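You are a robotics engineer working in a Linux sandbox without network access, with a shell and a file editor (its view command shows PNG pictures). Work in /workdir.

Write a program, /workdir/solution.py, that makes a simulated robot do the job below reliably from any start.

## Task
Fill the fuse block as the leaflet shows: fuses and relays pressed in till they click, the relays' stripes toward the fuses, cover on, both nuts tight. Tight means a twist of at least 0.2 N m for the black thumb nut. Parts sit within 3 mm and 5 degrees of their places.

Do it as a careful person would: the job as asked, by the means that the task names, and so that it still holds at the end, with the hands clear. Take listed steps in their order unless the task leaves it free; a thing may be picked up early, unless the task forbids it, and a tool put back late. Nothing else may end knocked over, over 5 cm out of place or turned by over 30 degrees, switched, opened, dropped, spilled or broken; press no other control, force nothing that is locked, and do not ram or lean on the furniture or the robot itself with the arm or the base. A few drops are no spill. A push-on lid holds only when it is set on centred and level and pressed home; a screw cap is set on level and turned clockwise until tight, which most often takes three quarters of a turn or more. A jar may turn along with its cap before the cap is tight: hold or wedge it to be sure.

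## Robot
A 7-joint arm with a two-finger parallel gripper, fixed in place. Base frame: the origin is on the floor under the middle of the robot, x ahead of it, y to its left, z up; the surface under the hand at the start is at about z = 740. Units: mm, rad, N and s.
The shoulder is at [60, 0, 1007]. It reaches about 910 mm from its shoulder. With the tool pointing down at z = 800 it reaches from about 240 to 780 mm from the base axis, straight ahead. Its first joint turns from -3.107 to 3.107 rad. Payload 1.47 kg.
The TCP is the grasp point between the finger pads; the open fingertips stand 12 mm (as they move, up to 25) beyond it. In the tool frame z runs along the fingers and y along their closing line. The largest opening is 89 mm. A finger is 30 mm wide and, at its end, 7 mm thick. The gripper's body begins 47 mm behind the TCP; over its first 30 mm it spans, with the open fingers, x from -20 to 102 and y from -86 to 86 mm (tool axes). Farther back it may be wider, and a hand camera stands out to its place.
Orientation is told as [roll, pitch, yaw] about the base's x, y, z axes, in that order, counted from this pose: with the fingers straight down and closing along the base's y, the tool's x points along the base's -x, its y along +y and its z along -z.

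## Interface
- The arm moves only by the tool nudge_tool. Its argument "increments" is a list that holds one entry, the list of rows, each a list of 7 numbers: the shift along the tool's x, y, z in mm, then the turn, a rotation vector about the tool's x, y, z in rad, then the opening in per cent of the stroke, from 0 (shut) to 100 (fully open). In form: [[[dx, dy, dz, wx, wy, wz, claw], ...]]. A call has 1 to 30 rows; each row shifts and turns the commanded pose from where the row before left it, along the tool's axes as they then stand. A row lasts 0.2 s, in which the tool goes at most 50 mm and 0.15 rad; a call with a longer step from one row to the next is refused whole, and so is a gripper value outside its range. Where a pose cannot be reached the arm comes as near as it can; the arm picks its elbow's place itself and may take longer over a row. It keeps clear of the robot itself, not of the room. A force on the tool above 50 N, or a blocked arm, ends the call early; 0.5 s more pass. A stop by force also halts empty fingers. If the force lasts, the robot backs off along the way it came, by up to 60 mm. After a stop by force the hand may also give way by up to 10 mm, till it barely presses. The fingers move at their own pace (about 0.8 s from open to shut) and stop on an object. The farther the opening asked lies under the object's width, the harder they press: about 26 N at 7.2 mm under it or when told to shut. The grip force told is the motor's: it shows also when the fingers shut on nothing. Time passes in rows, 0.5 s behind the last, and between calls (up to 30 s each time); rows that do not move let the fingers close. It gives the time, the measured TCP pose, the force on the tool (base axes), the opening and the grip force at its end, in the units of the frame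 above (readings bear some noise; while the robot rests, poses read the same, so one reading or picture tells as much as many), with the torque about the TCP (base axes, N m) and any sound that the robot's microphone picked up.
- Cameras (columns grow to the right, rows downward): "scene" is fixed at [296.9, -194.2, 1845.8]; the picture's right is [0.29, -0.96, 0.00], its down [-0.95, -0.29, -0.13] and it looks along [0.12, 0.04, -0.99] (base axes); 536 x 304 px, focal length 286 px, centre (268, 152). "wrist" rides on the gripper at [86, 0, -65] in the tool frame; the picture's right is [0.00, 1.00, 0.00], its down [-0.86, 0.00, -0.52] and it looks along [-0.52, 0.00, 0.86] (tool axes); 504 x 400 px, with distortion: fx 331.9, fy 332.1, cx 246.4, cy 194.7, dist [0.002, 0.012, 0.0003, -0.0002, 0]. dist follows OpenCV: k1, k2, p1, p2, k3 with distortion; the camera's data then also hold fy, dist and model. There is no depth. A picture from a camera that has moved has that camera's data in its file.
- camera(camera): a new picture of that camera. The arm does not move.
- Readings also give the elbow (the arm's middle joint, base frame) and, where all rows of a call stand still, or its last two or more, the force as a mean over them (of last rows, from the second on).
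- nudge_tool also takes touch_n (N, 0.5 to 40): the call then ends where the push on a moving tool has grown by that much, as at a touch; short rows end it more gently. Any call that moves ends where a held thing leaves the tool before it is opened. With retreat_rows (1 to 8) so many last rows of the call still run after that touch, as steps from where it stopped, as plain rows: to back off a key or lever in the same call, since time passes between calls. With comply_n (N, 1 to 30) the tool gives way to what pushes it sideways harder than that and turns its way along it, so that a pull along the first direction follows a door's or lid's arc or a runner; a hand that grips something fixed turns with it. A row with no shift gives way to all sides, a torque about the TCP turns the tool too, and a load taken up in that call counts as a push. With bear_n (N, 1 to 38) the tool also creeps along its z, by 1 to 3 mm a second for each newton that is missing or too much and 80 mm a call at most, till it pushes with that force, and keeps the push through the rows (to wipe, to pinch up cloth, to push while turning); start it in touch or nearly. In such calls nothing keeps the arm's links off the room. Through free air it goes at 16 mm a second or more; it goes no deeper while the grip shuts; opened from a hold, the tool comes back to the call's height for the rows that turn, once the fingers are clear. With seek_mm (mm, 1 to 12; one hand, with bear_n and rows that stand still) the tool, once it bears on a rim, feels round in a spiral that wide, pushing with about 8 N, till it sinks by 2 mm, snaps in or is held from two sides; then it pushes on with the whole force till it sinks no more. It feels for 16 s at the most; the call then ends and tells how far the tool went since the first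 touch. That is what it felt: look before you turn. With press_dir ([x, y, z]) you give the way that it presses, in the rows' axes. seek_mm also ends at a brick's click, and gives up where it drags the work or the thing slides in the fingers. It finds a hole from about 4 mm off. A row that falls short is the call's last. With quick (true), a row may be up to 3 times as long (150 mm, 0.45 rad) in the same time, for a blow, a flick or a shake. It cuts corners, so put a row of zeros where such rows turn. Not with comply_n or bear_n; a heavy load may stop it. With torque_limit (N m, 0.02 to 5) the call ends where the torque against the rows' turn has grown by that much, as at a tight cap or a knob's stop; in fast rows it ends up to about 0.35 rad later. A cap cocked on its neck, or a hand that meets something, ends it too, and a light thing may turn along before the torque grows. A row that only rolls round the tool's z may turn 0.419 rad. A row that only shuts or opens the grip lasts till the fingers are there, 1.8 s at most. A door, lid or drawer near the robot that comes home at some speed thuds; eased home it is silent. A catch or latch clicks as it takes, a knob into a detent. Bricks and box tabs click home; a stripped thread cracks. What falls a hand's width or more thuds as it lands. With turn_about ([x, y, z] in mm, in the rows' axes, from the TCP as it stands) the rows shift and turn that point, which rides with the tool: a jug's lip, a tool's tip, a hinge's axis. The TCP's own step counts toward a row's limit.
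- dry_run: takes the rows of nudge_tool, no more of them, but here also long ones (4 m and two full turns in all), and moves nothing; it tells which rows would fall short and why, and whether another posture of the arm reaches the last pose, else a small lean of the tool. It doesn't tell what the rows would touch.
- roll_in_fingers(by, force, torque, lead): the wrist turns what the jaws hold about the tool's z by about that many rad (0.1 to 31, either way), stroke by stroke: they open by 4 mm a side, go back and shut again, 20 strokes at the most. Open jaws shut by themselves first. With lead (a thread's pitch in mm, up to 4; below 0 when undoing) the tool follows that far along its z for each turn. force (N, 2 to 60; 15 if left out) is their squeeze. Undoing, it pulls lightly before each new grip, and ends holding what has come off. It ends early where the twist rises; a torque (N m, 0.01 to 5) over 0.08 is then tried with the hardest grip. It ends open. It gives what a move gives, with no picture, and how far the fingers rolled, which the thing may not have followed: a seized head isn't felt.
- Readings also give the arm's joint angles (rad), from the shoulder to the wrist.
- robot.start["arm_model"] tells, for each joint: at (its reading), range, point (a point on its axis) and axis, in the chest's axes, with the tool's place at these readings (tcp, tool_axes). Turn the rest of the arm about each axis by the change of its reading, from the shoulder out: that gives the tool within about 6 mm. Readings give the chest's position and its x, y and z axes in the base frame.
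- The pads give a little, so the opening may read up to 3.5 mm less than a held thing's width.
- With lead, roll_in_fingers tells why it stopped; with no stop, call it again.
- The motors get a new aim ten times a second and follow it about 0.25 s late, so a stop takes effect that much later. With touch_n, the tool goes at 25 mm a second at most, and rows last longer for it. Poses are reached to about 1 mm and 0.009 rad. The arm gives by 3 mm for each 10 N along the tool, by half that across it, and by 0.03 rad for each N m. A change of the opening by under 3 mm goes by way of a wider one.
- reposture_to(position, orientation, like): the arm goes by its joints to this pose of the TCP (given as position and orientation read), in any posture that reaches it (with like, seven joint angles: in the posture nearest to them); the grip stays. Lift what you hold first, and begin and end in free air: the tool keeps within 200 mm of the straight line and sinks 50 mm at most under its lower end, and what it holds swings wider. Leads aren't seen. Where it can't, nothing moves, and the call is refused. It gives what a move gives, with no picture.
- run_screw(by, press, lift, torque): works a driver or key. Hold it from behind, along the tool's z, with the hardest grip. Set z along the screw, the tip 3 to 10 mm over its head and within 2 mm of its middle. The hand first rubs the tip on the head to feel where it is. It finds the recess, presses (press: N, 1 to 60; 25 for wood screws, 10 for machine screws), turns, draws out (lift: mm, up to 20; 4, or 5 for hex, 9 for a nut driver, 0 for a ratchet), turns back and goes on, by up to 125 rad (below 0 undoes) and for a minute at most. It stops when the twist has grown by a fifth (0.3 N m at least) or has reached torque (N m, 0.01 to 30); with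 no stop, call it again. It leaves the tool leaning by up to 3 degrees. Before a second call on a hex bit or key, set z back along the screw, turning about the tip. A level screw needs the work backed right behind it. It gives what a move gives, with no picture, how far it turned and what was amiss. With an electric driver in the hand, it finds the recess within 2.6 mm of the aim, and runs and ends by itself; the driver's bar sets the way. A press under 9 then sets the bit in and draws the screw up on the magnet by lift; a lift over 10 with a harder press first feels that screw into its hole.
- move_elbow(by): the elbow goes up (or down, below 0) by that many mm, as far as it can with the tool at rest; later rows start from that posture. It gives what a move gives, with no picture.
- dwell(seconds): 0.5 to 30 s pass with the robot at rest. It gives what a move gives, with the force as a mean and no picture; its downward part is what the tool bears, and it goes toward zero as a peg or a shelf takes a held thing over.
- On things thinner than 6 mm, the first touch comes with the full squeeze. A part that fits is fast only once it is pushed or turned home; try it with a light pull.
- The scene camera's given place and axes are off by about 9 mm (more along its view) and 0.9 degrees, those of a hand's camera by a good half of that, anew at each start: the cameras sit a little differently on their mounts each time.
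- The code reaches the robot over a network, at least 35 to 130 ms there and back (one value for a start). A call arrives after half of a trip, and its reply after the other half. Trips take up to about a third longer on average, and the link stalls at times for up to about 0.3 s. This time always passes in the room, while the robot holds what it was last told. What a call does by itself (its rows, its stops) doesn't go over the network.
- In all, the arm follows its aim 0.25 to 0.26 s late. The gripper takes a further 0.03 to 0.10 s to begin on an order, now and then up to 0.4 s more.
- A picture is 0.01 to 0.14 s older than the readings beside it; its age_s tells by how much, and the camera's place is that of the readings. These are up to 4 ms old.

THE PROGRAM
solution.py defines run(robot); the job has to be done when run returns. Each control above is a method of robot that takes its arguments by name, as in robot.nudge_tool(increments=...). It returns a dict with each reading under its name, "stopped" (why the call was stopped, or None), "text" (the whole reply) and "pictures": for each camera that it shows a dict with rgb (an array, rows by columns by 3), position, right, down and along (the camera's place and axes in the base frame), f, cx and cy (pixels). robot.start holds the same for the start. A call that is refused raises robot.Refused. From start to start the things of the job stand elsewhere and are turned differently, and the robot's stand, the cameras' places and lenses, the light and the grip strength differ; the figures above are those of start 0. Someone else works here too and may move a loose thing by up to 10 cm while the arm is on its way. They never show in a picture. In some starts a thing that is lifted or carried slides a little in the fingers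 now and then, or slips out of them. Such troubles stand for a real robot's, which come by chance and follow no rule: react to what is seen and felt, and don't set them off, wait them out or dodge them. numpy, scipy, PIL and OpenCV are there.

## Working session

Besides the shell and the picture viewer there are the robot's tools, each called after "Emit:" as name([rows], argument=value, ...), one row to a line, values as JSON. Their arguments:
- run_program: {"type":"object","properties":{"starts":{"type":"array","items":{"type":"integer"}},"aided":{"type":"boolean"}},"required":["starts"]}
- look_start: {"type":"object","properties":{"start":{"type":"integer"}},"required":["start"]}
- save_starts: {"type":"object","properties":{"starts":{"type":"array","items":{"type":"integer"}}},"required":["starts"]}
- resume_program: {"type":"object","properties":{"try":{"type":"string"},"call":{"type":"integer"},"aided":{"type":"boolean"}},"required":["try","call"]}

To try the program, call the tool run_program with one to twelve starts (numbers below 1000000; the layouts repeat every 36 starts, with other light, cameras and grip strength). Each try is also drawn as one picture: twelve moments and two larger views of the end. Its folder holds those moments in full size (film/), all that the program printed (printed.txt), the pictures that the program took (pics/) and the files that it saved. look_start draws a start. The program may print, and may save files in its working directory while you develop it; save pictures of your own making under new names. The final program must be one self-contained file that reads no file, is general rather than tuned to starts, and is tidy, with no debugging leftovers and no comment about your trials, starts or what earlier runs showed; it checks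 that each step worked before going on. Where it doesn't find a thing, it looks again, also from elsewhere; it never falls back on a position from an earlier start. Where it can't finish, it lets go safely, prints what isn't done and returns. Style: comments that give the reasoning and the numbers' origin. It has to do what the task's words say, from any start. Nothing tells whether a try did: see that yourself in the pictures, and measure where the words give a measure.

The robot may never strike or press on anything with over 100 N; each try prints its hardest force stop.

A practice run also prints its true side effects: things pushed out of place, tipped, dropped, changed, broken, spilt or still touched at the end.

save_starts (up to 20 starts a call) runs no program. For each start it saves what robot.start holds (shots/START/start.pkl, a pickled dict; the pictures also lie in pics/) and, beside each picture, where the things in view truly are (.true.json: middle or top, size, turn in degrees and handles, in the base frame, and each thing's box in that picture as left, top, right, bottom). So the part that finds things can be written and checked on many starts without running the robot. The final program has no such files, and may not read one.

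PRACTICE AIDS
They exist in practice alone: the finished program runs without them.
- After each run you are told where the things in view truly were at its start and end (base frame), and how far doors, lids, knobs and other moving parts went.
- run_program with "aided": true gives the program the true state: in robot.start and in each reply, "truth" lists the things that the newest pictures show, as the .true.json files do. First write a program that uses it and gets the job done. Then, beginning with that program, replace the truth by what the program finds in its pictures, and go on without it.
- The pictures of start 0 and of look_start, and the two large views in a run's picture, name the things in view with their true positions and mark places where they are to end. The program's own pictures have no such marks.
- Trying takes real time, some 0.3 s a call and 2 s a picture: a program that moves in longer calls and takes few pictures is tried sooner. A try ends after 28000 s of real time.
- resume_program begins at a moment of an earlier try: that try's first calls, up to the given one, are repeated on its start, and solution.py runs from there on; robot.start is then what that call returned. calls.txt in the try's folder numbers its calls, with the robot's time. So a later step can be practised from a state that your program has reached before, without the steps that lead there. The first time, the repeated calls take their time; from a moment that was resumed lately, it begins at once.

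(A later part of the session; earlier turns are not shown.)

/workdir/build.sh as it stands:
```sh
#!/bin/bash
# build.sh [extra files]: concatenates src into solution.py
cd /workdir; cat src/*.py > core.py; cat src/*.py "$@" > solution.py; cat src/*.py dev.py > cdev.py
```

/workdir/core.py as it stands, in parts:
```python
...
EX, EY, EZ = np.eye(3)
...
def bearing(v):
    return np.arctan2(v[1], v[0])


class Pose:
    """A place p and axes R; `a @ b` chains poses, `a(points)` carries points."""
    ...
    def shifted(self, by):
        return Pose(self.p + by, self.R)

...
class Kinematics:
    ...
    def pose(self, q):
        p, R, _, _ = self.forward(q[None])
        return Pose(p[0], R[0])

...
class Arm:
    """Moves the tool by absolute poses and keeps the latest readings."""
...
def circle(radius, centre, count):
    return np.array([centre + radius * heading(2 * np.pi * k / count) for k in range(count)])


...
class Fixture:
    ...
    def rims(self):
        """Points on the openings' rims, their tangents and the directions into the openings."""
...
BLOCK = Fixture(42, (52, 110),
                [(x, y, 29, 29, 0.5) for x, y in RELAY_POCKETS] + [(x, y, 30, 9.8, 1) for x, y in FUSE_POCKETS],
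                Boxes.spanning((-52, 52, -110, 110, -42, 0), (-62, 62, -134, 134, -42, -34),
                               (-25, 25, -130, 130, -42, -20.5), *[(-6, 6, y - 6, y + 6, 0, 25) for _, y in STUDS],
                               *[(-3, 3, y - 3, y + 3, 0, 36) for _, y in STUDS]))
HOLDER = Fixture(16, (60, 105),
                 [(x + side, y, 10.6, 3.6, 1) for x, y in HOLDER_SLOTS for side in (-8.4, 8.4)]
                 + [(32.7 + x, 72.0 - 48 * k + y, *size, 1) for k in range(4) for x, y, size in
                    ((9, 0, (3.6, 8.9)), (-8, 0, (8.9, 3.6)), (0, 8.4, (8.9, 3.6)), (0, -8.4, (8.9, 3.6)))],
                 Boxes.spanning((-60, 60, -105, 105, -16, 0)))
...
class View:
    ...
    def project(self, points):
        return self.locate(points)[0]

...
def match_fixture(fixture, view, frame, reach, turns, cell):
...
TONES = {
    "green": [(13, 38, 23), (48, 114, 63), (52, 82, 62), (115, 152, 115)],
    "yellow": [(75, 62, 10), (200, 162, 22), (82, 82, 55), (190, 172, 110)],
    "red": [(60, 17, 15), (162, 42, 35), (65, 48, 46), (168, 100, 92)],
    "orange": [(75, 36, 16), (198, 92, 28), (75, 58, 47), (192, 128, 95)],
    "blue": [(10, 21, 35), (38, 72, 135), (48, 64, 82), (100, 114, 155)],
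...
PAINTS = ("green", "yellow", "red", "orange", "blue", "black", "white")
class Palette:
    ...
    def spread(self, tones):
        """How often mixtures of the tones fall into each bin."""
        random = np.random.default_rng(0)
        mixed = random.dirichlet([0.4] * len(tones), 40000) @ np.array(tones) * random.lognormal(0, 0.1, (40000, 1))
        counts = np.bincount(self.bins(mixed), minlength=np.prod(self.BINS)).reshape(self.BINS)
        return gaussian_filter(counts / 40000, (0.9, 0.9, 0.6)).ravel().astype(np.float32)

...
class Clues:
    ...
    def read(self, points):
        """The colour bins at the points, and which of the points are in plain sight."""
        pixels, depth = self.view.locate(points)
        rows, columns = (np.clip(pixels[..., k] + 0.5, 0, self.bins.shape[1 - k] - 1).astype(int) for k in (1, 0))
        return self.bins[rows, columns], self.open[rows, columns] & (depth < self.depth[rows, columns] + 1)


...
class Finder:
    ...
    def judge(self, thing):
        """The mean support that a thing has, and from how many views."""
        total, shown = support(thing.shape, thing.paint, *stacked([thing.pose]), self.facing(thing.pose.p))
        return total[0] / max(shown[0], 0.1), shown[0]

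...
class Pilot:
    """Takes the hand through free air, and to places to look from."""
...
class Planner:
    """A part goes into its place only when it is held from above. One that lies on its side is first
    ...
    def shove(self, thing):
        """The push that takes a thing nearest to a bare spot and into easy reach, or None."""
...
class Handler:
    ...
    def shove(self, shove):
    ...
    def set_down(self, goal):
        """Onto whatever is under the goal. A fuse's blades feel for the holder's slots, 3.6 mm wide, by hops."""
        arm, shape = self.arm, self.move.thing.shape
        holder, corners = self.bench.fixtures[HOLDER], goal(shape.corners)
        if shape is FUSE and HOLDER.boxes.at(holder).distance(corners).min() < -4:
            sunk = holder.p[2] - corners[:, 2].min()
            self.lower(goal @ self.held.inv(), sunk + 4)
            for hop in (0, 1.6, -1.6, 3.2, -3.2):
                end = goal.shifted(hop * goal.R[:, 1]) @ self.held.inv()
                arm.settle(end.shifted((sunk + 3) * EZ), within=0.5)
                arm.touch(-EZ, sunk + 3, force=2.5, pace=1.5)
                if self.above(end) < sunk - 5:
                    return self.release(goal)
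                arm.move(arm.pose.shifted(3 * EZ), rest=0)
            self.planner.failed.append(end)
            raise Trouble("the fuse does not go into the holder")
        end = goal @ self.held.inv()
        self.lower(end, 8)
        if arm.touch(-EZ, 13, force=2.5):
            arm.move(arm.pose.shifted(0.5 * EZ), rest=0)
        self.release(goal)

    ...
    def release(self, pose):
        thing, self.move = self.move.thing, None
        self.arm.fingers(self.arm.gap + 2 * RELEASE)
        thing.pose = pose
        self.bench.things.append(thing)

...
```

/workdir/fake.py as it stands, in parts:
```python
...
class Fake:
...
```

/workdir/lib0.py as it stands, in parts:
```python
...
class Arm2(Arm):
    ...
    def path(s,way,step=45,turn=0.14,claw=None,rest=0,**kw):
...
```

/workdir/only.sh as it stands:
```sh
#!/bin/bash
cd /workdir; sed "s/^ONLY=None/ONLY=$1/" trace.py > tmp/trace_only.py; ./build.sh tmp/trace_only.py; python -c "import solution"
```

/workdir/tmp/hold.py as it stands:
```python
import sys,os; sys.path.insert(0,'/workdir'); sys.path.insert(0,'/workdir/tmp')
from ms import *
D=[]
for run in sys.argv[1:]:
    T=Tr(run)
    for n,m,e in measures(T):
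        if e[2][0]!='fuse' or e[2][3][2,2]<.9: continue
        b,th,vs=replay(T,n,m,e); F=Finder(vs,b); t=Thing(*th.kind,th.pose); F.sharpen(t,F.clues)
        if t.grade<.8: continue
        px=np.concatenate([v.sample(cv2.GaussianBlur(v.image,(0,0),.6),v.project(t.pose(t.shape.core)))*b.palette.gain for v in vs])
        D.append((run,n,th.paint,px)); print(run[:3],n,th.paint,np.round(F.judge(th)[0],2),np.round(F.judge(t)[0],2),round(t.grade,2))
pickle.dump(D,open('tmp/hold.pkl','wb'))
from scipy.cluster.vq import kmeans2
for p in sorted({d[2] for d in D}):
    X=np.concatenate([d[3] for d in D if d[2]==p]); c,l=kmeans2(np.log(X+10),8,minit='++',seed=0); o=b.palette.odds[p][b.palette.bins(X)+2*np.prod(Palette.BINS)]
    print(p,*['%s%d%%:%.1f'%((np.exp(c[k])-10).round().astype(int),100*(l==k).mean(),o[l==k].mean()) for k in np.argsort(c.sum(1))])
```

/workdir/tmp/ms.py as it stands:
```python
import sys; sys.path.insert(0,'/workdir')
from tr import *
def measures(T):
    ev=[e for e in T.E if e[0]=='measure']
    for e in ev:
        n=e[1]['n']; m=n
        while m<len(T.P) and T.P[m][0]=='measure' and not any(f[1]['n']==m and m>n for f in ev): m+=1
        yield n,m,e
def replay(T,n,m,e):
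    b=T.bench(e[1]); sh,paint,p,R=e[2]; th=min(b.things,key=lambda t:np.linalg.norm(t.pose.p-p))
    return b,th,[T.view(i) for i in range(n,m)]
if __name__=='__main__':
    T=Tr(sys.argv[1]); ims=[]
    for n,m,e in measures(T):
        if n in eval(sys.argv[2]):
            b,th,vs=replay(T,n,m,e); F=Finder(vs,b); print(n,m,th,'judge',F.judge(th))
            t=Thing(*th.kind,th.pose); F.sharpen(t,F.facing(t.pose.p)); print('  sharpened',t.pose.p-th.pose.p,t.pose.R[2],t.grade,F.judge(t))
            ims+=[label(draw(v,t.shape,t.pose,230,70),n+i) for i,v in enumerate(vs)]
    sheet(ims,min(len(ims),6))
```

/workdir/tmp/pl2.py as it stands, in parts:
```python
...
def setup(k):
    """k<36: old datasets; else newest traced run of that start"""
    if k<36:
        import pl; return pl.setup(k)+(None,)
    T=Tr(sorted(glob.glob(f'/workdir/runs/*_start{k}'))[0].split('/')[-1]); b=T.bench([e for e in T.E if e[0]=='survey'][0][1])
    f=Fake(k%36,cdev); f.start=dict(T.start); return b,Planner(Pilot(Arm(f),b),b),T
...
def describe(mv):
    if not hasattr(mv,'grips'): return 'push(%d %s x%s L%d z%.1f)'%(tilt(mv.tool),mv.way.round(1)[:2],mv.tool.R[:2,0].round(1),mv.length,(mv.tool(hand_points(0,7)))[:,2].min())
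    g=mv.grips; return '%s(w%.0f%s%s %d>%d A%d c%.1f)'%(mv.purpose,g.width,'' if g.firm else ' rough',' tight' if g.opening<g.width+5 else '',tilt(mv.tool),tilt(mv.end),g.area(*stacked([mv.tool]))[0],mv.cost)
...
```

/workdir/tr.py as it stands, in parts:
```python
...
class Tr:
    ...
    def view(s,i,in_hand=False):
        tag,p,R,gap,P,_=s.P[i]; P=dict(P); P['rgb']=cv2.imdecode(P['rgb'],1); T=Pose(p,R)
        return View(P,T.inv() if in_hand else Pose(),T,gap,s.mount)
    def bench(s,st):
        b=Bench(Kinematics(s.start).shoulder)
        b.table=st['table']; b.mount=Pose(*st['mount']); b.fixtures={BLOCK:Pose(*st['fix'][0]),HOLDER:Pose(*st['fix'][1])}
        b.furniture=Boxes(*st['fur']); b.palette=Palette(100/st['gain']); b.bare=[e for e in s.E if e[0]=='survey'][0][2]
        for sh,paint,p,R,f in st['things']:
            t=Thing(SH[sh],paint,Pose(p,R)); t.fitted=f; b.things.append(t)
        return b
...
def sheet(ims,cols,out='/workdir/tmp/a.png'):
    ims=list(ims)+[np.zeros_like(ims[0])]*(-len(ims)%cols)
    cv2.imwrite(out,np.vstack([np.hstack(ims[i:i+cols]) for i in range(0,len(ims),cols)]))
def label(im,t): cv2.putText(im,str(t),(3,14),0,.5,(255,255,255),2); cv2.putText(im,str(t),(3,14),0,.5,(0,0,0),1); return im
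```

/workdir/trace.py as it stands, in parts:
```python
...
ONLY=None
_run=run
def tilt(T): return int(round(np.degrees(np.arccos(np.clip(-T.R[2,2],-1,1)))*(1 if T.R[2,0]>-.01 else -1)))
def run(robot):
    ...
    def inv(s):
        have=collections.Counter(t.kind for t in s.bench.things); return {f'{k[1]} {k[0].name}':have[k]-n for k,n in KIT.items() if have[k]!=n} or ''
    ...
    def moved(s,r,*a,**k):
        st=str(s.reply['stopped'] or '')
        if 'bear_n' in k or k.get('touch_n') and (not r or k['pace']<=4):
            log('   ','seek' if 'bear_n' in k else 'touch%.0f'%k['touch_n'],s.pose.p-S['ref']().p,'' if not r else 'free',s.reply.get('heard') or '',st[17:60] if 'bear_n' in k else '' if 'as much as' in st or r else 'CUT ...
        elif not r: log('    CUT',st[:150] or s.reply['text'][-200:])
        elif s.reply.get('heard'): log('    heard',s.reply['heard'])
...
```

```bash
cd /workdir && cat > tmp/sub.py <<'E'
def sub(f,a,b):
    f='/workdir/src/'+[n for n in __import__('os').listdir('/workdir/src') if n.startswith(str(f))][0] if isinstance(f,int) else f
    s=open(f).read(); assert s.count(a)==1,(f,a,s.count(a)); open(f,'w').write(s.replace(a,b))
E
python - <<'E'
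import sys; sys.path.insert(0,'tmp')
from sub import sub
sub(52,'''        wood = np.array(TONES["wood"][1])
        warmed = often | {name: self.spread([*TONES[name], wood * (0.17 + 0.002 * np.array(TONES[name][1]))])
                          for name in PAINTS}
''','''        warmed, wood = dict(often), np.array(TONES["wood"][1])
        for name in PAINTS:
            _, plain, _, glare = np.array(TONES[name])
            side = plain * (0.3, 0.28, 0.25) + 0.11 * wood
            warmed[name] = self.spread([0.65 * side, side, side + 0.12 * wood, plain, glare])
''')
sub(54,'''            if self.judge(thing)[0] < 0.25:
''','''            # Less colour will do for a thing that is where it was expected, if its edges fit well.
            least = 0.1 if attempt < 0 else 0.3
            if self.judge(thing)[0] < least - 0.05:
''')
sub(54,'''backing > 0.3 and thing.grade''','''backing > least and thing.grade''')
E
./build.sh; python tmp/hold.py 019_start0 020_start0 022_start39 023_start16 023_start48; ./only.sh "[6,7,10]"
```

```text
019 97 green 0.31 0.55 0.89
019 135 green 0.27 0.48 0.82
020 34 green 0.22 0.54 0.93
020 44 yellow 0.74 0.76 0.9
022 56 green 0.49 0.61 0.92
022 69 yellow 0.75 0.76 0.93
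022 79 red 0.52 0.55 0.88
022 89 orange 0.45 0.71 0.9
022 99 blue 0.36 0.54 0.93
022 109 yellow 0.56 0.74 0.92
022 124 orange 0.66 0.71 0.93
022 134 green 0.45 0.61 0.92
023 35 blue 0.4 0.44 0.92
023 73 blue 0.53 0.49 0.91
023 31 blue 0.31 0.48 0.93
023 39 blue 0.56 0.59 0.92
023 77 blue 0.51 0.49 0.91
blue [21 21 29]5%:0.3 [30 29 38]10%:0.4 [31 36 54]10%:0.9 [47 42 50]11%:0.1 [59 58 75]14%:0.5 [ 45  62 103]27%:0.8 [ 70  86 127]13%:0.7 [138 141 159]8%:-0.2
green [25 34 14]8%:-0.2 [35 46 21]14%:0.5 [41 57 27]14%:0.7 [53 67 34]10%:0.6 [40 80 43]10%:0.9 [54 98 56]16%:0.9 [ 72 116  72]13%:0.7 [128 156 123]12%:0.1
orange [61 28  7]6%:0.8 [76 35  9]3%:1.0 [71 35 12]7%:1.0 [88 42 14]19%:1.0 [104  56  25]10%:0.9 [156  78  32]15%:0.8 [189  99  50]26%:0.7 [204 149 115]11%:0.0
red [49 18  7]8%:0.2 [69 26 15]27%:0.8 [85 43 26]10%:0.2 [117  35  28]10%:0.9 [146  55  46]18%:0.8 [163  72  60]10%:0.8 [172  95  86]6%:0.6 [189 139 129]8%:-0.1
yellow [63 47  8]9%:1.0 [85 65 11]19%:0.9 [89 69 20]11%:1.0 [136 109  27]9%:0.9 [151 123  37]13%:0.9 [179 147  44]20%:0.8 [192 161  66]13%:0.7 [210 187 116]2%:0.3
```

```bash
cd /workdir && python - <<'E'
import sys; sys.path.insert(0,'tmp')
from sub import sub
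sub(52,"plain * (0.3, 0.28, 0.25)","plain * (0.3, 0.29, 0.23)")
sub(75,"                    return self.release(goal)\n","                    return self.release(goal.shifted(-1.5 * EZ))  # it drops to the slots' floor\n")
E
./only.sh "[6,7,10]"
```

```text
(no output)
```

Emit:
run_program(starts=[37,14], aided=true)

```text
start 37: the program ran to its end; ended at 320 s after 231 calls; force stops 0; side effects: none; picture: runs/024_start37/film.png
truly, at the start (base frame, mm): clear cover middle [624.0, 160.0, 763.0], turned -128.0 degrees; black relay middle [647.0, -583.0, 760.0], turned -108.0 degrees; blue relay middle [431.0, -170.0, 760.0], turned -55.0 degrees; black relay middle [479.0, -386.0, 760.0], turned -107.0 degrees; white relay middle [399.0, -432.0, 760.0], turned 176.0 degrees; green blade fuse middle [712.0, -364.0, 744.0], turned 122.0 degrees; yellow blade fuse middle [527.0, -229.0, 744.0], turned 89.0 degrees; red blade fuse middle [576.0, -316.0, 749.0], turned 93.0 degrees; orange blade fuse middle [480.0, -294.0, 744.0], turned 166.0 degrees; blue blade fuse middle [374.0, -493.0, 744.0], turned -173.0 degrees; yellow blade fuse middle [639.0, -318.0, 749.0], turned 90.0 degrees; orange blade fuse middle [513.0, -510.0, 744.0], turned -60.0 degrees; green blade fuse middle [534.0, -639.0, 744.0], turned -130.0 degrees; black thumb nut middle [514.0, -55.0, 747.0], turned 156.0 degrees; black thumb nut middle [709.0, -181.0, 747.0], turned -147.0 degrees
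truly, at the end (base frame, mm): clear cover middle [624.0, 160.0, 763.0], turned -128.0 degrees; black relay middle [647.0, -583.0, 760.0], turned -108.0 degrees; blue relay middle [431.0, -170.0, 760.0], turned -55.0 degrees; black relay middle [479.0, -386.0, 760.0], turned -107.0 degrees; white relay middle [399.0, -432.0, 760.0], turned 176.0 degrees; green blade fuse middle [712.0, -364.0, 744.0], turned 122.0 degrees; yellow blade fuse middle [527.0, -229.0, 744.0], turned 89.0 degrees; red blade fuse middle [576.0, -316.0, 749.0], turned 93.0 degrees; orange blade fuse middle [480.0, -294.0, 744.0], turned 166.0 degrees; blue blade fuse middle [374.0, -493.0, 744.0], turned -173.0 degrees; yellow blade fuse middle [639.0, -318.0, 749.0], turned 90.0 degrees; orange blade fuse middle [513.0, -510.0, 744.0], turned -60.0 degrees; green blade fuse middle [534.0, -639.0, 744.0], turned -130.0 degrees; black thumb nut middle [514.0, -55.0, 747.0], turned 156.0 degrees
fuse F3: something is in the hand's way
fuse F3: the fingers do not get down far enough
fuse F3: the fingers do not get down far enough
fuse F3: something is in the hand's way
fuse F3: something is in the hand's way
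fuse F3: something is in the hand's way
fuse F3: something is in the hand's way
fuse F3: something is in the hand's way
fuse F3: something is in the hand's way
fuse F3: something is in the hand's way
Stopped: fuse F3 could not be fitted.
Not done: fuse F3, fuse F4, fuse F7

start 14: the program ran to its end; ended at 997 s after 675 calls; force stops 0; side effects: none; picture: runs/024_start14/film.png
truly, at the start (base frame, mm): clear cover middle [535.0, 55.0, 763.0], turned 125.0 degrees; black relay middle [450.0, -440.0, 760.0], turned 15.0 degrees; blue relay middle [371.0, -276.0, 760.0], turned 143.0 degrees; black relay middle [337.0, -486.0, 760.0], turned -86.0 degrees; white relay middle [689.0, -183.0, 754.0], turned 167.0 degrees; green blade fuse middle [409.0, -570.0, 744.0], turned -104.0 degrees; yellow blade fuse middle [441.0, -351.0, 744.0], turned -23.0 degrees; red blade fuse middle [506.0, -415.0, 749.0], turned 80.0 degrees; orange blade fuse middle [605.0, -670.0, 744.0], turned 173.0 degrees; blue blade fuse middle [693.0, -476.0, 744.0], turned -95.0 degrees; yellow blade fuse middle [670.0, -320.0, 744.0], turned -65.0 degrees; orange blade fuse middle [491.0, -271.0, 747.0], turned 25.0 degrees; green blade fuse middle [349.0, -413.0, 744.0], turned 157.0 degrees; black thumb nut middle [335.0, -185.0, 747.0], turned 6.0 degrees; black thumb nut middle [380.0, -187.0, 747.0], turned -88.0 degrees
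truly, at the end (base frame, mm): clear cover middle [535.0, 55.0, 763.0], turned 125.0 degrees; black relay middle [450.0, -440.0, 760.0], turned 15.0 degrees; blue relay middle [371.0, -276.0, 760.0], turned 143.0 degrees; black relay middle [337.0, -486.0, 760.0], turned -86.0 degrees; white relay middle [689.0, -183.0, 754.0], turned 167.0 degrees; green blade fuse middle [409.0, -570.0, 744.0], turned -104.0 degrees; yellow blade fuse middle [441.0, -351.0, 744.0], turned -23.0 degrees; red blade fuse middle [543.0, -240.0, 778.0], turned -90.0 degrees; orange blade fuse middle [594.0, -726.0, 744.0], turned 176.0 degrees; blue blade fuse middle [693.0, -476.0, 744.0], turned -95.0 degrees; yellow blade fuse middle [670.0, -320.0, 744.0], turned -65.0 degrees; orange blade fuse middle [543.0, -260.0, 778.0], turned -90.0 degrees; green blade fuse middle [349.0, -413.0, 744.0], turned 157.0 degrees; black thumb nut middle [335.0, -185.0, 747.0], turned 6.0 degrees; black thumb nut middle [380.0, -187.0, 747.0], turned -88.0 degrees
Stopped: fuse F7 could not be fitted.
Not done: fuse F7
```

```bash
cd /workdir && for r in runs/024_*; do echo $r; cut -c1-150 $r/trace.txt | grep -v "touch3.*free"; done
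```

```text
runs/024_start14
  90 survey 
  90 == fuse F3 t=101
 102  measure #23+2 red fuse [ 504.8 -408.8  750.8] d [-0.3 -0.  -0.3] zax 0.37 g0.89 
 103  plan slot w29 -25>45 A90 c2.7 [ 520.2 -455.2  769.8]
 110   pick #26 hover 0.60/1.00 e [ 1.5  1.4 -1.8] gap 29.4 true-held [-0.8  0.5 -0.3] tilt 70
 116   hold #27  true-held [-1.  -0.9 -0.9] tilt 2
 119     touch2 [-0.2 -0.3 10.4]   
 122     touch2 [-0.  -1.9 -0.6] free  
 128  measure #28+2 red fuse [ 520.4 -455.9  769.1] d [ 0.2 -0.7  0.9] zax 1.00 g0.93 
 128  plan place w9 0>0 A348 c0.3 [ 543.2 -239.3  784.4]
 134   pick #31 hover 0.35/1.00 e [-0.3 -0.3  0.2] gap 9.2 true-held [ 0.1 -1.2  0.7] tilt 1
 137   hold #32  true-held [ 0.4 -0.8  0.4] tilt 0
 143     touch4 [ 0.5 -0.5  9.9]   
 150     seek [-1.9 -0.4  1.2]  snap  it sank and bears again, or is held from t
 153     touch3 [-0.4 -0.7  0.3]   
 154 == fuse F4 t=212
 158  measure #33+2 orange fuse [ 485.6 -273.1  746.3] d [-0.2 -0.  -0.3] zax -0.13 g0.76 
 160  plan table w29 8>0 A140 c0.8 [ 252.2 -379.2  744.6]
 165     touch3 [ 0.2 -0.  -0.5]   
 168   pick #36 hover 1.26/1.00 e [ 0.5 -0.2  0.5] gap 29.2 true-held [ 0.9 -0.6 -0.3] tilt 98
 171   hold #37  true-held [-0.6 -1.1  0. ] tilt 90
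 174     touch2 [0.  0.1 0.4]   
 182  measure #38+2 orange fuse [ 252.1 -378.   744.6] d [-0.1  1.2  0. ] zax -0.00 g0.78 
 182  plan slot w29 58>-32 A60 c2.7 [ 520.2 -455.2  769.8]
 189     touch3 [-0.3  0.3 -1.1]   
 192   pick #41 hover 1.30/1.00 e [-0.2  0.4 -0.1] gap 29.2 true-held [ 0.2 -0.8  0.2] tilt 90
 203   hold #42  true-held [ 0.4  0.9 -0.1] tilt 0
 208     touch2 [ 0.2  0.2 -0.7] free  
 214  measure #43+2 orange fuse [ 519.9 -454.3  768.5] d [-0.3  0.9  0.3] zax 1.00 g0.88 
 214  plan place w9 0>0 A261 c0.4 [ 543.2 -259.3  784.4]
 221   pick #46 hover 0.38/1.00 e [-0.4 -0.1  0.4] gap 9.2 true-held [ 0.6 -0.3 -0.9] tilt 3
 226   hold #47  true-held [ 0.2 -0.6 -1.7] tilt 2
 233     touch4 [ 0.2 -0.   6.3]   
 240     seek [-2.   0.3  1.4]    it sank and bears again, or is held from t
 243     touch3 [1.  0.2 2.8]   
 245     touch17 [ 1.1 -0.5  0.3]  snap 
 246 == fuse F7 t=360
 252  measure #48+2 orange fuse [ 599.1 -668.8  744.6] d [-0.5  0.4  0. ] zax -0.00 g0.80 
 254  plan shove 43 [0.9 0.4 0. ] 60
 259     touch8 [16.8  9.6  0.9]   CUT elbow: [256.8, -218.4, 970.1]
out of reach, approached as far as the arm can: row 6 (row 6: the arm is stretched; short by 5.0 mm and 0.0 rad)
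joints allow a turn about the tool's z of: [2.094, -4.189]
chest position: [0.0, 0.0, 1007.1]
chest axes: [[1.0, 0.0, 0.0], [0.0, 1.0, 0.0], [0.0, 0.0, 1.0]]
 267  measure #50+2 orange fuse [ 609.6 -667.   744.6] d [-7.4 -5.6  0. ] zax -0.00 g0.95 
 269  plan shove 43 [-0.7 -0.7  0. ] 60
 277     touch8 [-42.1 -43.4   0.1] free  
 285  measure #52+2 orange fuse [ 577.1 -705.3  744.6] d [10.4  4.6  0. ] zax 0.00 g0.88 
 288  plan shove -43 [-0.4 -0.9  0. ] 30
 293     touch8 [-4.1 -4.7 -0.3]   CUT elbow: [233.9, -238.8, 959.0]
out of reach, approached as far as the arm can: row 3 (row 3: the arm is stretched; short by 5.0 mm and 0.0 rad)
joints allow a turn about the tool's z of: [1.222, -5.061]
chest position: [0.0, 0.0, 1007.1]
chest axes: [[1.0, 0.0, 0.0], [0.0, 1.0, 0.0], [0.0, 0.0, 1.0]]
 301  measure #54+2 orange fuse [ 576.6 -705.2  744.6] d [1.9 6.  0. ] zax 0.00 g0.74 
 305  plan shove -43 [-0. -1.  0.] 30
 312     touch8 [-2.  -1.   0.4]   CUT elbow: [225.7, -244.8, 966.4]
out of reach, approached as far as the arm can: row 2 (row 2: the arm is stretched; short by 6.0 mm and 0.0 rad)
joints allow a turn about the tool's z of: [1.222, -5.061]
chest position: [0.0, 0.0, 1007.1]
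chest axes: [[1.0, 0.0, 0.0], [0.0, 1.0, 0.0], [0.0, 0.0, 1.0]]
 319  measure #56+2 orange fuse [ 576.8 -705.5  744.6] d [0.2 1.2 0. ] zax 0.00 g0.97 
 322  plan shove -43 [ 0.4 -0.9  0. ] 30
 330     touch8 [ 2.6 -6.7 -0.1]   CUT elbow: [223.8, -246.7, 960.9]
out of reach, approached as far as the arm can: row 3 (row 3: the arm is stretched; short by 4.0 mm and 0.0 rad)
joints allow a turn about the tool's z of: [1.222, -5.061]
chest position: [0.0, 0.0, 1007.1]
chest axes: [[1.0, 0.0, 0.0], [0.0, 1.0, 0.0], [0.0, 0.0, 1.0]]
 336  measure #58+2 orange fuse [ 576.6 -705.4  744.6] d [-3.1  7.1  0. ] zax 0.00 g0.82 
 339  plan shove -43 [-0.4 -0.9  0. ] 30
 347     touch8 [-4.6 -5.7  0.4]   CUT elbow: [231.9, -238.4, 966.0]
out of reach, approached as far as the arm can: row 3 (row 3: the arm is stretched; short by 5.0 mm and 0.0 rad)
joints allow a turn about the tool's z of: [1.222, -5.061]
chest position: [0.0, 0.0, 1007.1]
chest axes: [[1.0, 0.0, 0.0], [0.0, 1.0, 0.0], [0.0, 0.0, 1.0]]
 354  measure #60+2 orange fuse [ 576.6 -705.4  744.6] d [2.7 6.3 0. ] zax -0.00 g0.83 
 357  plan shove 43 [ 0.4 -0.9  0. ] 30
 366     touch8 [  3.8 -13.4  -0. ]   CUT elbow: [215.6, -246.1, 954.9]
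out of reach, approached as far as the arm can: row 5 (row 5: the arm is stretched; short by 5.0 mm and 0.0 rad)
joints allow a turn about the tool's z of: [2.967, -3.316]
chest position: [0.0, 0.0, 1007.1]
chest axes: [[1.0, 0.0, 0.0], [0.0, 1.0, 0.0], [0.0, 0.0, 1.0]]
 373  measure #62+2 orange fuse [ 573.9 -709.2  744.6] d [-8.2  9.4  0. ] zax -0.00 g0.76 
 377  plan shove -43 [ 0.7 -0.7  0. ] 30
 384     touch8 [ 5.  -5.1 -0.9]   CUT elbow: [217.3, -249.2, 961.4]
out of reach, approached as far as the arm can: row 3 (row 3: the arm is stretched; short by 3.0 mm and 0.0 rad)
joints allow a turn about the tool's z of: [1.222, -5.061]
chest position: [0.0, 0.0, 1007.1]
chest axes: [[1.0, 0.0, 0.0], [0.0, 1.0, 0.0], [0.0, 0.0, 1.0]]
 389  measure #64+2 orange fuse [ 574.2 -711.5  744.6] d [-4.7  2.8  0. ] zax -0.00 g0.78 
 392  plan shove 43 [ 0.7 -0.7  0. ] 30
 399     touch8 [ 4.8 -4.9  0. ]   CUT elbow: [211.4, -252.0, 967.1]
out of reach, approached as far as the arm can: row 3 (row 3: the arm is stretched; short by 4.0 mm and 0.0 rad)
joints allow a turn about the tool's z of: [2.967, -3.316]
chest position: [0.0, 0.0, 1007.1]
chest axes: [[1.0, 0.0, 0.0], [0.0, 1.0, 0.0], [0.0, 0.0, 1.0]]
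 404  measure #66+2 orange fuse [ 587.9 -713.3  744.6] d [8.4 3.5 0. ] zax -0.00 g0.81 
 407  plan shove 43 [-0.4 -0.9  0. ] 30
 412     touch8 [-2.4 -1.5  0.4]   CUT 
elbow: [241.5, -229.6, 964.0]
out of reach, approached as far as the arm can: row 2 (row 2: the arm is stretched; short by 5.0 mm and 0.0 rad)
joints allow a turn about the tool's z of: [2.443, -3.84]
chest position: [0.0, 0.0, 1007.1]
chest axes: [[1.0, 0.0, 0.0], [0.0, 1.0, 0.0], [0.0, 0.0, 1.0]]
 418  measure #68+2 orange fuse [ 588.  -713.3  744.6] d [1.1 2.6 0. ] zax -0.00 g0.76 
 421  plan shove 43 [-0. -1.  0.] 30
 426     touch8 [-0.3 -4.5  0.8]   CUT elbow: [239.2, -234.7, 970.5]
out of reach, approached as far as the arm can: row 2 (row 2: the arm is stretched; short by 3.0 mm and 0.0 rad)
joints allow a turn about the tool's z of: [3.316, -3.142]
chest position: [0.0, 0.0, 1007.1]
chest axes: [[1.0, 0.0, 0.0], [0.0, 1.0, 0.0], [0.0, 0.0, 1.0]]
 432  measure #70+2 orange fuse [ 588.  -713.4  746.1] d [0.1 4.7 1.5] zax -0.12 g0.79 
 435  plan shove 43 [ 0.7 -0.7  0. ] 30
 442     touch8 [ 0.7 -0.9 -0.2]   CUT elbow: [213.3, -248.9, 964.7]
out of reach, approached as far as the arm can: row 2 (row 2: the arm is stretched; short by 3.0 mm and 0.0 rad)
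joints allow a turn about the tool's z of: [2.793, -3.491]
chest position: [0.0, 0.0, 1007.1]
chest axes: [[1.0, 0.0, 0.0], [0.0, 1.0, 0.0], [0.0, 0.0, 1.0]]
 448  measure #72+2 orange fuse [ 587.9 -713.6  744.6] d [-0.6  0.3 -1.5] zax -0.00 g0.81 
 451  plan shove 43 [-0. -1.  0.] 30
 457     touch8 [-0.6 -6.7  0.6]   CUT 
elbow: [237.5, -236.1, 957.1]
out of reach, approached as far as the arm can: row 3 (row 3: the arm is stretched; short by 5.0 mm and 0.0 rad)
joints allow a turn about the tool's z of: [2.618, -3.84]
chest position: [0.0, 0.0, 1007.1]
chest axes: [[1.0, 0.0, 0.0], [0.0, 1.0, 0.0], [0.0, 0.0, 1.0]]
 463  measure #74+2 orange fuse [ 587.7 -714.2  744.6] d [-0.2  6.2  0. ] zax -0.00 g0.70 
 467  plan shove 43 [ 0.9 -0.4  0. ] 30
 472     touch8 [ 7.  -1.1  0.9]   CUT elbow: [231.4, -239.6, 959.6]
out of reach, approached as far as the arm can: row 3 (row 3: the arm is stretched; short by 3.0 mm and 0.0 rad)
joints allow a turn about the tool's z of: [3.316, -2.967]
chest position: [0.0, 0.0, 1007.1]
chest axes: [[1.0, 0.0, 0.0], [0.0, 1.0, 0.0], [0.0, 0.0, 1.0]]
 477  measure #76+2 orange fuse [ 589.1 -714.1  745.9] d [-4.7  2.7  1.4] zax -0.00 g0.82 
 481  plan shove 43 [ 0.4 -0.9  0. ] 30
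 487     touch8 [ 1.2 -3.3 -0.8]   CUT elbow: [222.6, -247.6, 963.7]
out of reach, approached as far as the arm can: row 2 (row 2: the arm is stretched; short by 4.0 mm and 0.0 rad)
joints allow a turn about the tool's z of: [2.793, -3.491]
chest position: [0.0, 0.0, 1007.1]
chest axes: [[1.0, 0.0, 0.0], [0.0, 1.0, 0.0], [0.0, 0.0, 1.0]]
 493  measure #78+2 orange fuse [ 589.  -714.1  745.9] d [-1.4  3.2 -0. ] zax -0.00 g0.80 
 496  plan shove 43 [ 0.4 -0.9  0. ] 30
 504     touch8 [ 1.1 -3.3 -1.1]   CUT elbow: [223.1, -248.6, 964.2]
out of reach, approached as far as the arm can: row 2 (row 2: the arm is stretched; short by 4.0 mm and 0.0 rad)
joints allow a turn about the tool's z of: [2.967, -3.316]
chest position: [0.0, 0.0, 1007.1]
chest axes: [[1.0, 0.0, 0.0], [0.0, 1.0, 0.0], [0.0, 0.0, 1.0]]
 510  measure #80+2 orange fuse [ 589.4 -714.4  744.6] d [-0.9  3.  -1.3] zax 0.00 g0.79 
 513  plan shove 43 [ 0.9 -0.4  0. ] 30
 519     touch8 [ 5.7 -1.4  0.7]   CUT 
elbow: [228.6, -239.5, 958.9]
out of reach, approached as far as the arm can: row 3 (row 3: the arm is stretched; short by 3.0 mm and 0.0 rad)
joints allow a turn about the tool's z of: [2.618, -3.84]
chest position: [0.0, 0.0, 1007.1]
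chest axes: [[1.0, 0.0, 0.0], [0.0, 1.0, 0.0], [0.0, 0.0, 1.0]]
 523  measure #82+2 orange fuse [ 589.7 -714.2  745.9] d [-4.9  2.3  1.3] zax 0.00 g0.80 
 527  plan shove 43 [ 0.7 -0.7  0. ] 30
 531     touch8 [ 7.  -6.1  1. ]   CUT elbow: [237.0, -235.8, 971.8]
out of reach, approached as far as the arm can: row 4 (row 4: the arm is stretched; short by 6.0 mm and 0.0 rad)
joints allow a turn about the tool's z of: [3.316, -3.142]
chest position: [0.0, 0.0, 1007.1]
chest axes: [[1.0, 0.0, 0.0], [0.0, 1.0, 0.0], [0.0, 0.0, 1.0]]
 536  measure #84+2 orange fuse [ 590.9 -716.7  746.3] d [-5.4  4.1  0.5] zax -0.00 g0.82 
 540  plan shove 57 [-0. -1.  0.] 30
 544     touch8 [-0.1 -3.5  0.6]   CUT 
elbow: [236.9, -226.0, 934.0]
out of reach, approached as far as the arm can: row 2 (row 2: the arm is stretched; short by 4.0 mm and 0.0 rad)
joints allow a turn about the tool's z of: [2.443, -3.84]
chest position: [0.0, 0.0, 1007.1]
chest axes: [[1.0, 0.0, 0.0], [0.0, 1.0, 0.0], [0.0, 0.0, 1.0]]
 550  measure #86+2 orange fuse [ 591.1 -716.8  746.2] d [ 0.2  3.7 -0.2] zax -0.12 g0.78 
 554  plan shove 57 [ 1. -0.  0.] 30
 559     touch8 [7.4 1.  0.1]   CUT elbow: [224.9, -234.1, 936.4]
out of reach, approached as far as the arm can: row 3 (row 3: the arm is stretched; short by 4.0 mm and 0.0 rad)
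joints allow a turn about the tool's z of: [2.618, -3.665]
chest position: [0.0, 0.0, 1007.1]
chest axes: [[1.0, 0.0, 0.0], [0.0, 1.0, 0.0], [0.0, 0.0, 1.0]]
 564  measure #88+2 orange fuse [ 591.2 -716.7  746.9] d [-7.2  0.1  0.7] zax -0.19 g0.84 
 567  plan shove 57 [-0.4 -0.9  0. ] 30
 572     touch8 [ -8.1 -15.5   0.7]   CUT elbow: [231.8, -231.2, 928.6]
out of reach, approached as far as the arm can: row 6 (row 6: the arm is stretched; short by 5.0 mm and 0.0 rad)
joints allow a turn about the tool's z of: [3.316, -3.142]
chest position: [0.0, 0.0, 1007.1]
chest axes: [[1.0, 0.0, 0.0], [0.0, 1.0, 0.0], [0.0, 0.0, 1.0]]
 578  measure #90+2 orange fuse [ 588.9 -724.1  744.6] d [ 4.4  8.8 -2.3] zax -0.00 g0.78 
 581  plan shove 43 [ 0.4 -0.9  0. ] 30
 586     touch8 [ 0.2 -1.   0.6]   CUT 
elbow: [235.6, -237.9, 967.5]
out of reach, approached as far as the arm can: row 1 (row 1: the arm is stretched; short by 3.0 mm and 0.0 rad)
joints allow a turn about the tool's z of: [2.618, -3.84]
chest position: [0.0, 0.0, 1007.1]
chest axes: [[1.0, 0.0, 0.0], [0.0, 1.0, 0.0], [0.0, 0.0, 1.0]]
 591  measure #92+2 orange fuse [ 588.9 -724.4  744.6] d [-0.5  0.9  0. ] zax -0.00 g0.85 
 595  plan shove 57 [ 1. -0.  0.] 30
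 600     touch8 [7.5 1.6 1.1]   CUT elbow: [227.4, -236.8, 945.2]
out of reach, approached as far as the arm can: row 3 (row 3: the arm is stretched; short by 4.0 mm and 0.0 rad)
joints allow a turn about the tool's z of: [3.491, -2.967]
chest position: [0.0, 0.0, 1007.1]
chest axes: [[1.0, 0.0, 0.0], [0.0, 1.0, 0.0], [0.0, 0.0, 1.0]]
 605  measure #94+2 orange fuse [ 589.3 -724.2  746.8] d [-7.5  0.2  2.2] zax -0.14 g0.86 
 608  plan shove 43 [-0. -1.  0.] 30
 614     touch8 [-0.5  0.2  0.6]   CUT 
elbow: [235.2, -233.6, 956.4]
out of reach, approached as far as the arm can: row 1 (row 1: the arm is stretched; short by 4.0 mm and 0.0 rad)
joints allow a turn about the tool's z of: [2.618, -3.84]
chest position: [0.0, 0.0, 1007.1]
chest axes: [[1.0, 0.0, 0.0], [0.0, 1.0, 0.0], [0.0, 0.0, 1.0]]
 616   TROUBLE fuse F7 could not be fitted
 616   recover gap 88.9 [ 581.2 -685.2  830.6]
 620 end t=997 pics 97
runs/024_start37
  88 survey 
  88 == fuse F3 t=100
  99  measure #23+2 red fuse [ 570.1 -317.3  749.2] d [-0.3 -0.2  0. ] zax 0.04 g0.84 
 100  plan table w29 -19>0 A88 c0.7 [ 365.9 -320.8  744.6]
 104     touch5 [ 1.1  0.6 14.5]   
 104   TROUBLE something is in the hand's way
 104   recover gap 35.5 [ 572.2 -324.5  787.1]
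 109  measure #26+2 red fuse [ 570.2 -317.2  749.7] d [0.1 0.1 0.5] zax 0.03 g0.83 
 111  plan table w34 rough -19>0 A36 c1.7 [ 365.9 -320.8  744.6]
 119     touch3 [0.9 0.8 5. ]   
 119   TROUBLE the fingers do not get down far enough
 119   recover gap 40.4 [ 578.  -324.7  774.5]
 124  measure #29+2 red fuse [ 570.  -317.2  749.2] d [-0.1 -0.  -0.4] zax 0.04 g0.87 
 126  plan table w34 rough 18>0 A36 c1.9 [ 365.9 -320.8  744.6]
 132     touch3 [0.1 1.  4.7]   
 132   TROUBLE the fingers do not get down far enough
 132   recover gap 40.3 [ 577.1 -324.5  774.3]
 137  measure #32+2 red fuse [ 570.2 -317.2  749.7] d [0.2 0.1 0.4] zax -0.03 g0.79 
 139  plan table w29 19>0 A110 c2.1 [ 365.9 -320.8  744.6]
 143     touch5 [-0.8 -0.2 14.5]   
 143   TROUBLE something is in the hand's way
 143   recover gap 36.5 [ 569.2 -325.4  787.2]
 148  measure #35+2 red fuse [ 570.1 -317.2  749.4] d [-0.  -0.1 -0.2] zax 0.04 g0.86 
 150  plan table w34 rough -19>0 A36 c3.2 [ 365.9 -320.8  744.6]
 156     touch5 [-0.3  1.   5.1]   
 156   TROUBLE something is in the hand's way
 156   recover gap 40.3 [ 576.8 -324.5  774.6]
 161  measure #38+2 red fuse [ 570.4 -317.3  749.5] d [ 0.3 -0.   0. ] zax 0.03 g0.84 
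 163  plan table w34 rough 19>0 A36 c3.4 [ 365.9 -320.8  744.6]
 167     touch5 [1.1 1.1 5.4]   
 167   TROUBLE something is in the hand's way
 167   recover gap 41.0 [ 578.4 -324.4  774.9]
 173  measure #41+2 red fuse [ 570.1 -317.1  749.4] d [-0.3  0.2 -0.1] zax -0.04 g0.79 
 174  plan table w29 19>0 A88 c3.7 [ 365.9 -320.8  744.6]
 178     touch5 [-1.2  0.2 13.8]   
 178   TROUBLE something is in the hand's way
 178   recover gap 36.1 [ 568.7 -325.   786.6]
 184  measure #44+2 red fuse [ 570.1 -317.2  749.2] d [ 0.1 -0.1 -0.2] zax 0.03 g0.84 
 186  plan table w34 rough -19>0 A36 c4.7 [ 365.9 -320.8  744.6]
 191     touch5 [1.3 0.2 7.2]   
 191   TROUBLE something is in the hand's way
 191   recover gap 40.7 [ 578.4 -325.3  776.7]
 197  measure #47+2 red fuse [ 570.3 -317.2  749.4] d [ 0.1 -0.   0.2] zax 0.03 g0.83 
 198  plan table w34 rough 18>0 A36 c4.9 [ 365.9 -320.8  744.6]
 202     touch5 [1.  1.  5.3]   
 202   TROUBLE something is in the hand's way
 202   recover gap 40.9 [ 578.2 -324.5  774.7]
 207  measure #50+2 red fuse [ 570.4 -317.2  749.7] d [0.2 0.  0.3] zax 0.05 g0.79 
 209  plan table w29 -19>0 A110 c5.1 [ 365.9 -320.8  744.6]
 212     touch5 [ 0.5 -0.9 14.6]   
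 212   TROUBLE something is in the hand's way
 212   recover gap 35.6 [ 572.3 -326.1  787.6]
 213   TROUBLE fuse F3 could not be fitted
 213   recover gap 88.6 [ 572.6 -325.8  825.1]
 216 end t=320 pics 54
```

```bash
cd /workdir && sed -i "s/s.reply\['text'\]\[-300:\]/short(s.reply['text'])/; s/s.reply\['text'\]\[-200:\]/short(s.reply['text'])/" trace.py && sed -i "s/^_run=run/_run=run\ndef short(t): return t[t.find('out of reach')+45:].split('\\\\n')[0][:90]/" trace.py && cat > tmp/rp.py <<'E'
import sys; sys.path.insert(0,'/workdir'); sys.path.insert(0,'/workdir/tmp')
from pl2 import *
def at_plan(run,i):
    T=Tr(run); e=[e for e in T.E if e[0]=='plan'][i]; b=T.bench(e[1]); f=Fake(T.k%36,cdev); f.start=dict(T.start)
    th=min(b.things,key=lambda t:np.linalg.norm(t.pose.p-e[2][2]))
    return T,b,Planner(Pilot(Arm(f),b),b),th,e[1]['n']
E
cat > tmp/x.py <<'E'
from rp import *
T,b,P,th,n=at_plan('024_start37',0)
B,H=b.fixtures[BLOCK],b.fixtures[HOLDER]
print(B.p,np.degrees(bearing(B.R[:,0])),H.p,np.degrees(bearing(H.R[:,0])),B.inv()(H.p),b.table, b.mount.p)
T2=Tr('021_start37'); b2=T2.bench(T2.E[-1][1]); print([ (p.p,np.degrees(bearing(p.R[:,0]))) for p in b2.fixtures.values()])
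ims=[]
for i in (1,2,8,9,10,n-2):
    v=T.view(i); im=v.rgb[...,::-1].copy()
    for f,p in b.fixtures.items():
        for u in v.project(p(f.rims()[0])): cv2.circle(im,tuple(np.clip(u,-1e4,1e4).round().astype(int).tolist()),1,(0,0,255),-1)
    ims.append(label(im,i))
sheet(ims,3)
E
cd tmp && python x.py
```

```text
[ 619.7  -170.53  782.2 ] 0.06218361951040068 [ 601.9  -488.56  756.2 ] 0.05743492618680454 [ -18.14 -318.01  -26.  ] 740.2002563651725 [1.97 0.64 8.81]
[(array([ 619.74, -170.56,  782.28]), np.float64(-0.01267709726723133)), (array([ 601.95, -440.56,  756.28]), np.float64(-0.01265123956646123))]
```

View /workdir/tmp/a.png

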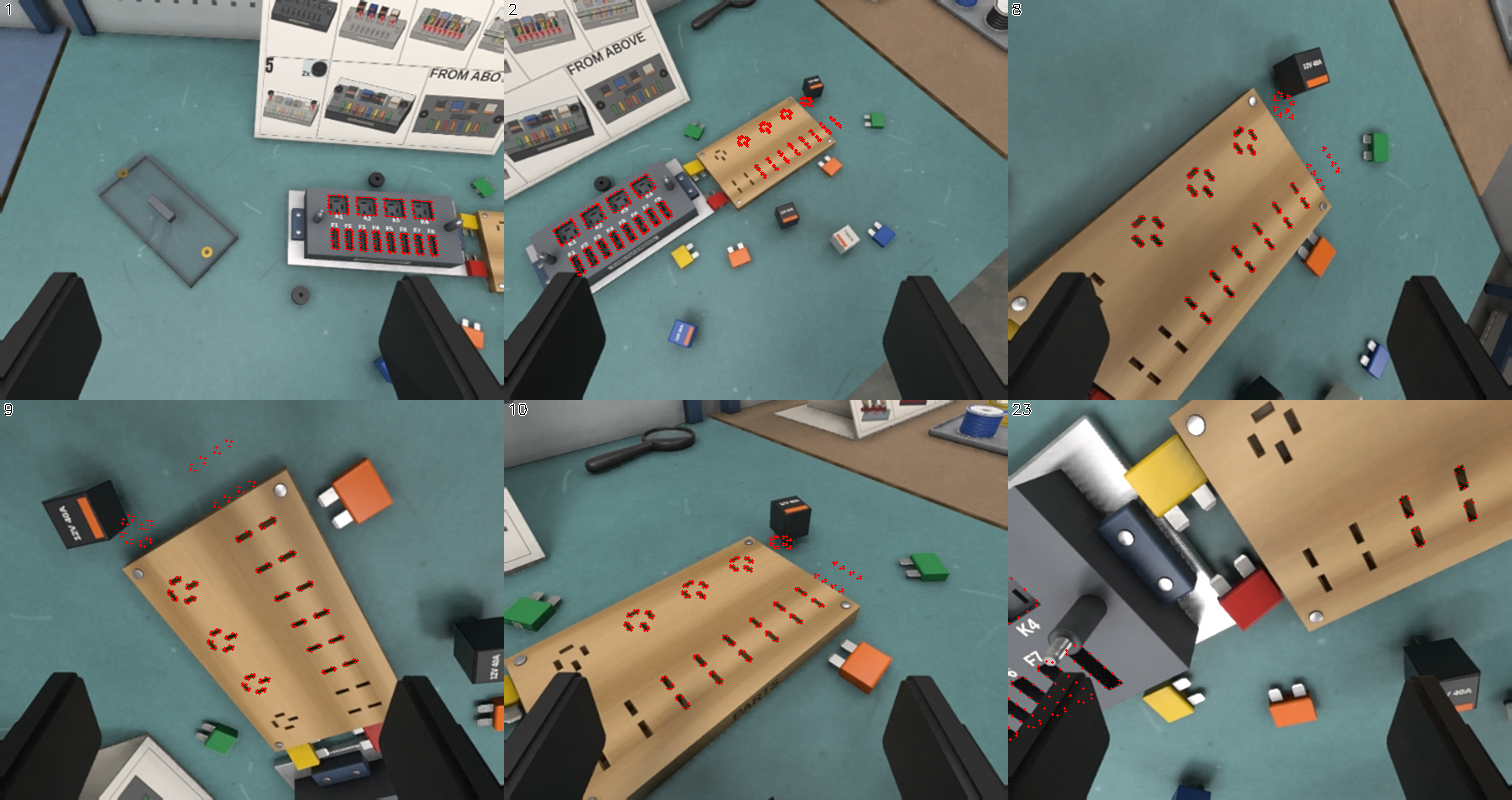

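```bash
cd /workdir && python - <<'E'
import sys; sys.path.insert(0,'tmp')
from sub import sub
sub(50,'''def calibrate(views, poses):''','''def confirm_fixture(fixture, pose, views):
    """From afar a row of openings may have been matched a step off, or end for end: close views vote on it."""
    matches = [match_fixture(fixture, view, pose, 65, np.radians([-2, 0, 2, 178, 180, 182]), 1.2) for view in views]
    votes = [sum(score for score, other in matches if np.linalg.norm(other.p - own.p) < 15) * (1 + 0.01 * own_score)
             for own_score, own in matches]
    return matches[np.argmax(votes)][1]


def calibrate(views, poses):''')
sub(80,'''        for pose in bench.fixtures.values():
''','''        for fixture, pose in bench.fixtures.items():
''')
sub(80,'''            close += own
''','''            bench.fixtures[fixture] = confirm_fixture(fixture, pose, own)
            close += own
''')
E
./build.sh; cat > tmp/x.py <<'E'
from rp import *
for run in ['024_start37','024_start14']+[r.split('/')[-1] for r in sorted(glob.glob('/workdir/runs/021*'))]:
    T=Tr(run); st=[e for e in T.E if e[0]=='survey'][0][1]; b=T.bench(st); n=[p[0] for p in T.P].index('survey'); T.mount=Pose(); out=[]
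    for j,(f,p) in enumerate(b.fixtures.items()):
        vs=[T.view(i) for i in range(n-10+5*j,n-5+5*j)]
        q=p@Pose((0,45,0)) if run!='024_start37' else p
        m=[match_fixture(f,v,q,65,np.radians([-2,0,2,178,180,182]),1.2) for v in vs]
        out.append(' '.join('%.2f@%d'%(s,p.inv()(r.p)[1]) for s,r in m)+' -> %s'%p.inv()(confirm_fixture(f,q,vs).p)[:2].round())
    print(run[4:],n,*out,sep=' | ')
E
cd tmp; python x.py
cat > y.py <<'E'
from rp import *
T,b,P,th,n=at_plan('024_start14',5); print(th,th.pose.p,th.pose.R.round(2),b.fixtures[HOLDER].inv()(th.pose.p),b.fixtures[BLOCK].inv()(b.fixtures[HOLDER].p),b.shoulder)
b2,P2,_=setup(14); t2=min(b2.things,key=lambda t:np.linalg.norm(t.pose.p-th.pose.p)); print(t2.pose.p,b2.shoulder)
for bb in b,b2: print(np.sort(np.linalg.norm(bb.bare-th.pose.p,axis=1))[:3],len(bb.bare))
print(describe(P.shove(th)),describe(P2.shove(t2)))
print(P.kin.low,P.kin.high)
for p in T.P[48:60]: print(p[1])
E
python y.py
```

```text
start37 | 13 | 0.70@3 0.73@-1 0.78@0 0.68@0 0.68@0 -> [-1.  0.] | 0.58@3 0.42@-47 0.60@3 0.49@1 0.48@51 -> [1. 4.]
start14 | 13 | 0.74@5 0.66@1 0.80@6 0.73@-7 0.72@-1 -> [-4.  5.] | 0.59@6 0.47@-1 0.95@7 0.42@-1 0.81@5 -> [-4.  8.]
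start37 | 13 | 0.71@3 0.73@-1 0.78@0 0.68@0 0.69@0 -> [-1.  1.] | 0.61@3 0.39@0 0.65@1 0.45@1 0.56@0 -> [0. 2.]
start39 | 13 | 0.72@-6 0.77@5 0.77@0 0.75@0 0.72@-3 -> [-6.  1.] | 0.91@-5 0.78@-6 0.82@-4 0.92@6 0.93@4 -> [-5.  4.]
start41 | 13 | 0.69@-2 0.67@5 0.67@1 0.73@-2 0.67@-4 -> [ 5. -3.] | 0.37@-1 0.69@-5 0.66@5 0.57@0 0.50@4 -> [ 0. -5.]
start42 | 13 | 0.74@-4 0.76@1 0.79@-2 0.75@3 0.71@0 -> [-2. -3.] | 0.90@-4 0.89@-1 0.84@-4 0.86@3 0.81@0 -> [-1. -4.]
start44 | 13 | 0.65@1 0.68@-1 0.77@0 0.65@0 0.67@0 -> [0. 1.] | 0.49@1 0.36@48 0.46@49 0.45@48 0.49@0 -> [ 0. 50.]
start45 | 13 | 0.69@-3 0.70@1 0.77@-1 0.76@1 0.71@0 -> [-5. -2.] | 0.63@-4 0.71@-1 0.65@1 0.60@-4 0.75@0 -> [-4.  1.]
start46 | 14 | 0.77@-1 0.78@7 0.61@7 0.75@-5 0.67@-6 -> [2. 8.] | 0.83@3 0.88@-6 0.79@6 0.52@53 0.72@6 -> [1. 7.]
start47 | 13 | 0.74@-1 0.73@0 0.80@-3 0.76@1 0.71@1 -> [-2. -3.] | 0.82@-2 0.81@0 0.94@-2 0.78@0 0.91@0 -> [-1. -3.]
start48 | 13 | 0.71@1 0.81@0 0.77@1 0.74@0 0.75@0 -> [0. 1.] | 0.79@0 0.77@0 0.73@0 0.69@0 0.74@0 -> [1. 1.]
start49 | 13 | 0.71@0 0.73@0 0.78@0 0.74@1 0.70@0 -> [-0. -1.] | 0.86@0 0.81@0 0.82@0 0.78@0 0.85@0 -> [-0.  1.]
start53 | 13 | 0.72@1 0.72@1 0.71@3 0.72@-1 0.69@0 -> [1. 2.] | 0.66@1 0.66@0 0.73@3 0.65@0 0.56@1 -> [-2.  3.]
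start54 | 13 | 0.71@-5 0.76@0 0.77@-5 0.73@5 0.71@2 -> [-4. -5.] | 0.86@-7 0.81@-1 0.92@-6 0.90@3 0.80@0 -> [ 0. -7.]
orange fuse [ 599.08 -668.82  744.57] [[-0.13 -0.   -0.99]
 [-0.99  0.    0.13]
 [ 0.    1.   -0.  ]] [  46.55 -129.58  -11.6 ] [ -17.59 -269.97  -26.  ] [  60.     -0.01 1007.1 ]Traceback (most recent call last):
  File "/workdir/tmp/y.py", line 3, in <module>
    b2,P2,_=setup(14); t2=min(b2.things,key=lambda t:np.linalg.norm(t.pose.p-th.pose.p)); print(t2.pose.p,b2.shoulder)
            ~~~~~^^^^
  File "/workdir/tmp/pl2.py", line 11, in setup
    import pl; return pl.setup(k)+(None,)
                      ~~~~~~~~^^^
  File "/workdir/tmp/pl.py", line 7, in setup
    b,v,n,tr,st=dataset(k); F=Finder(v[n-10:],b); b.bare=F.bare(b.fixtures[BLOCK]((-60,-50,0)),(290,580))
                ~~~~~~~^^^
  File "/workdir/ds.py", line 7, in dataset
    run=RUNS[k]; mp,mR,fx,table,mat,n=pickle.load(open(run+'/cal.pkl','rb'))
                                                  ~~~~^^^^^^^^^^^^^^^^^^^^^
FileNotFoundError: [Errno 2] No such file or directory: 'runs/018_start14/cal.pkl'
```

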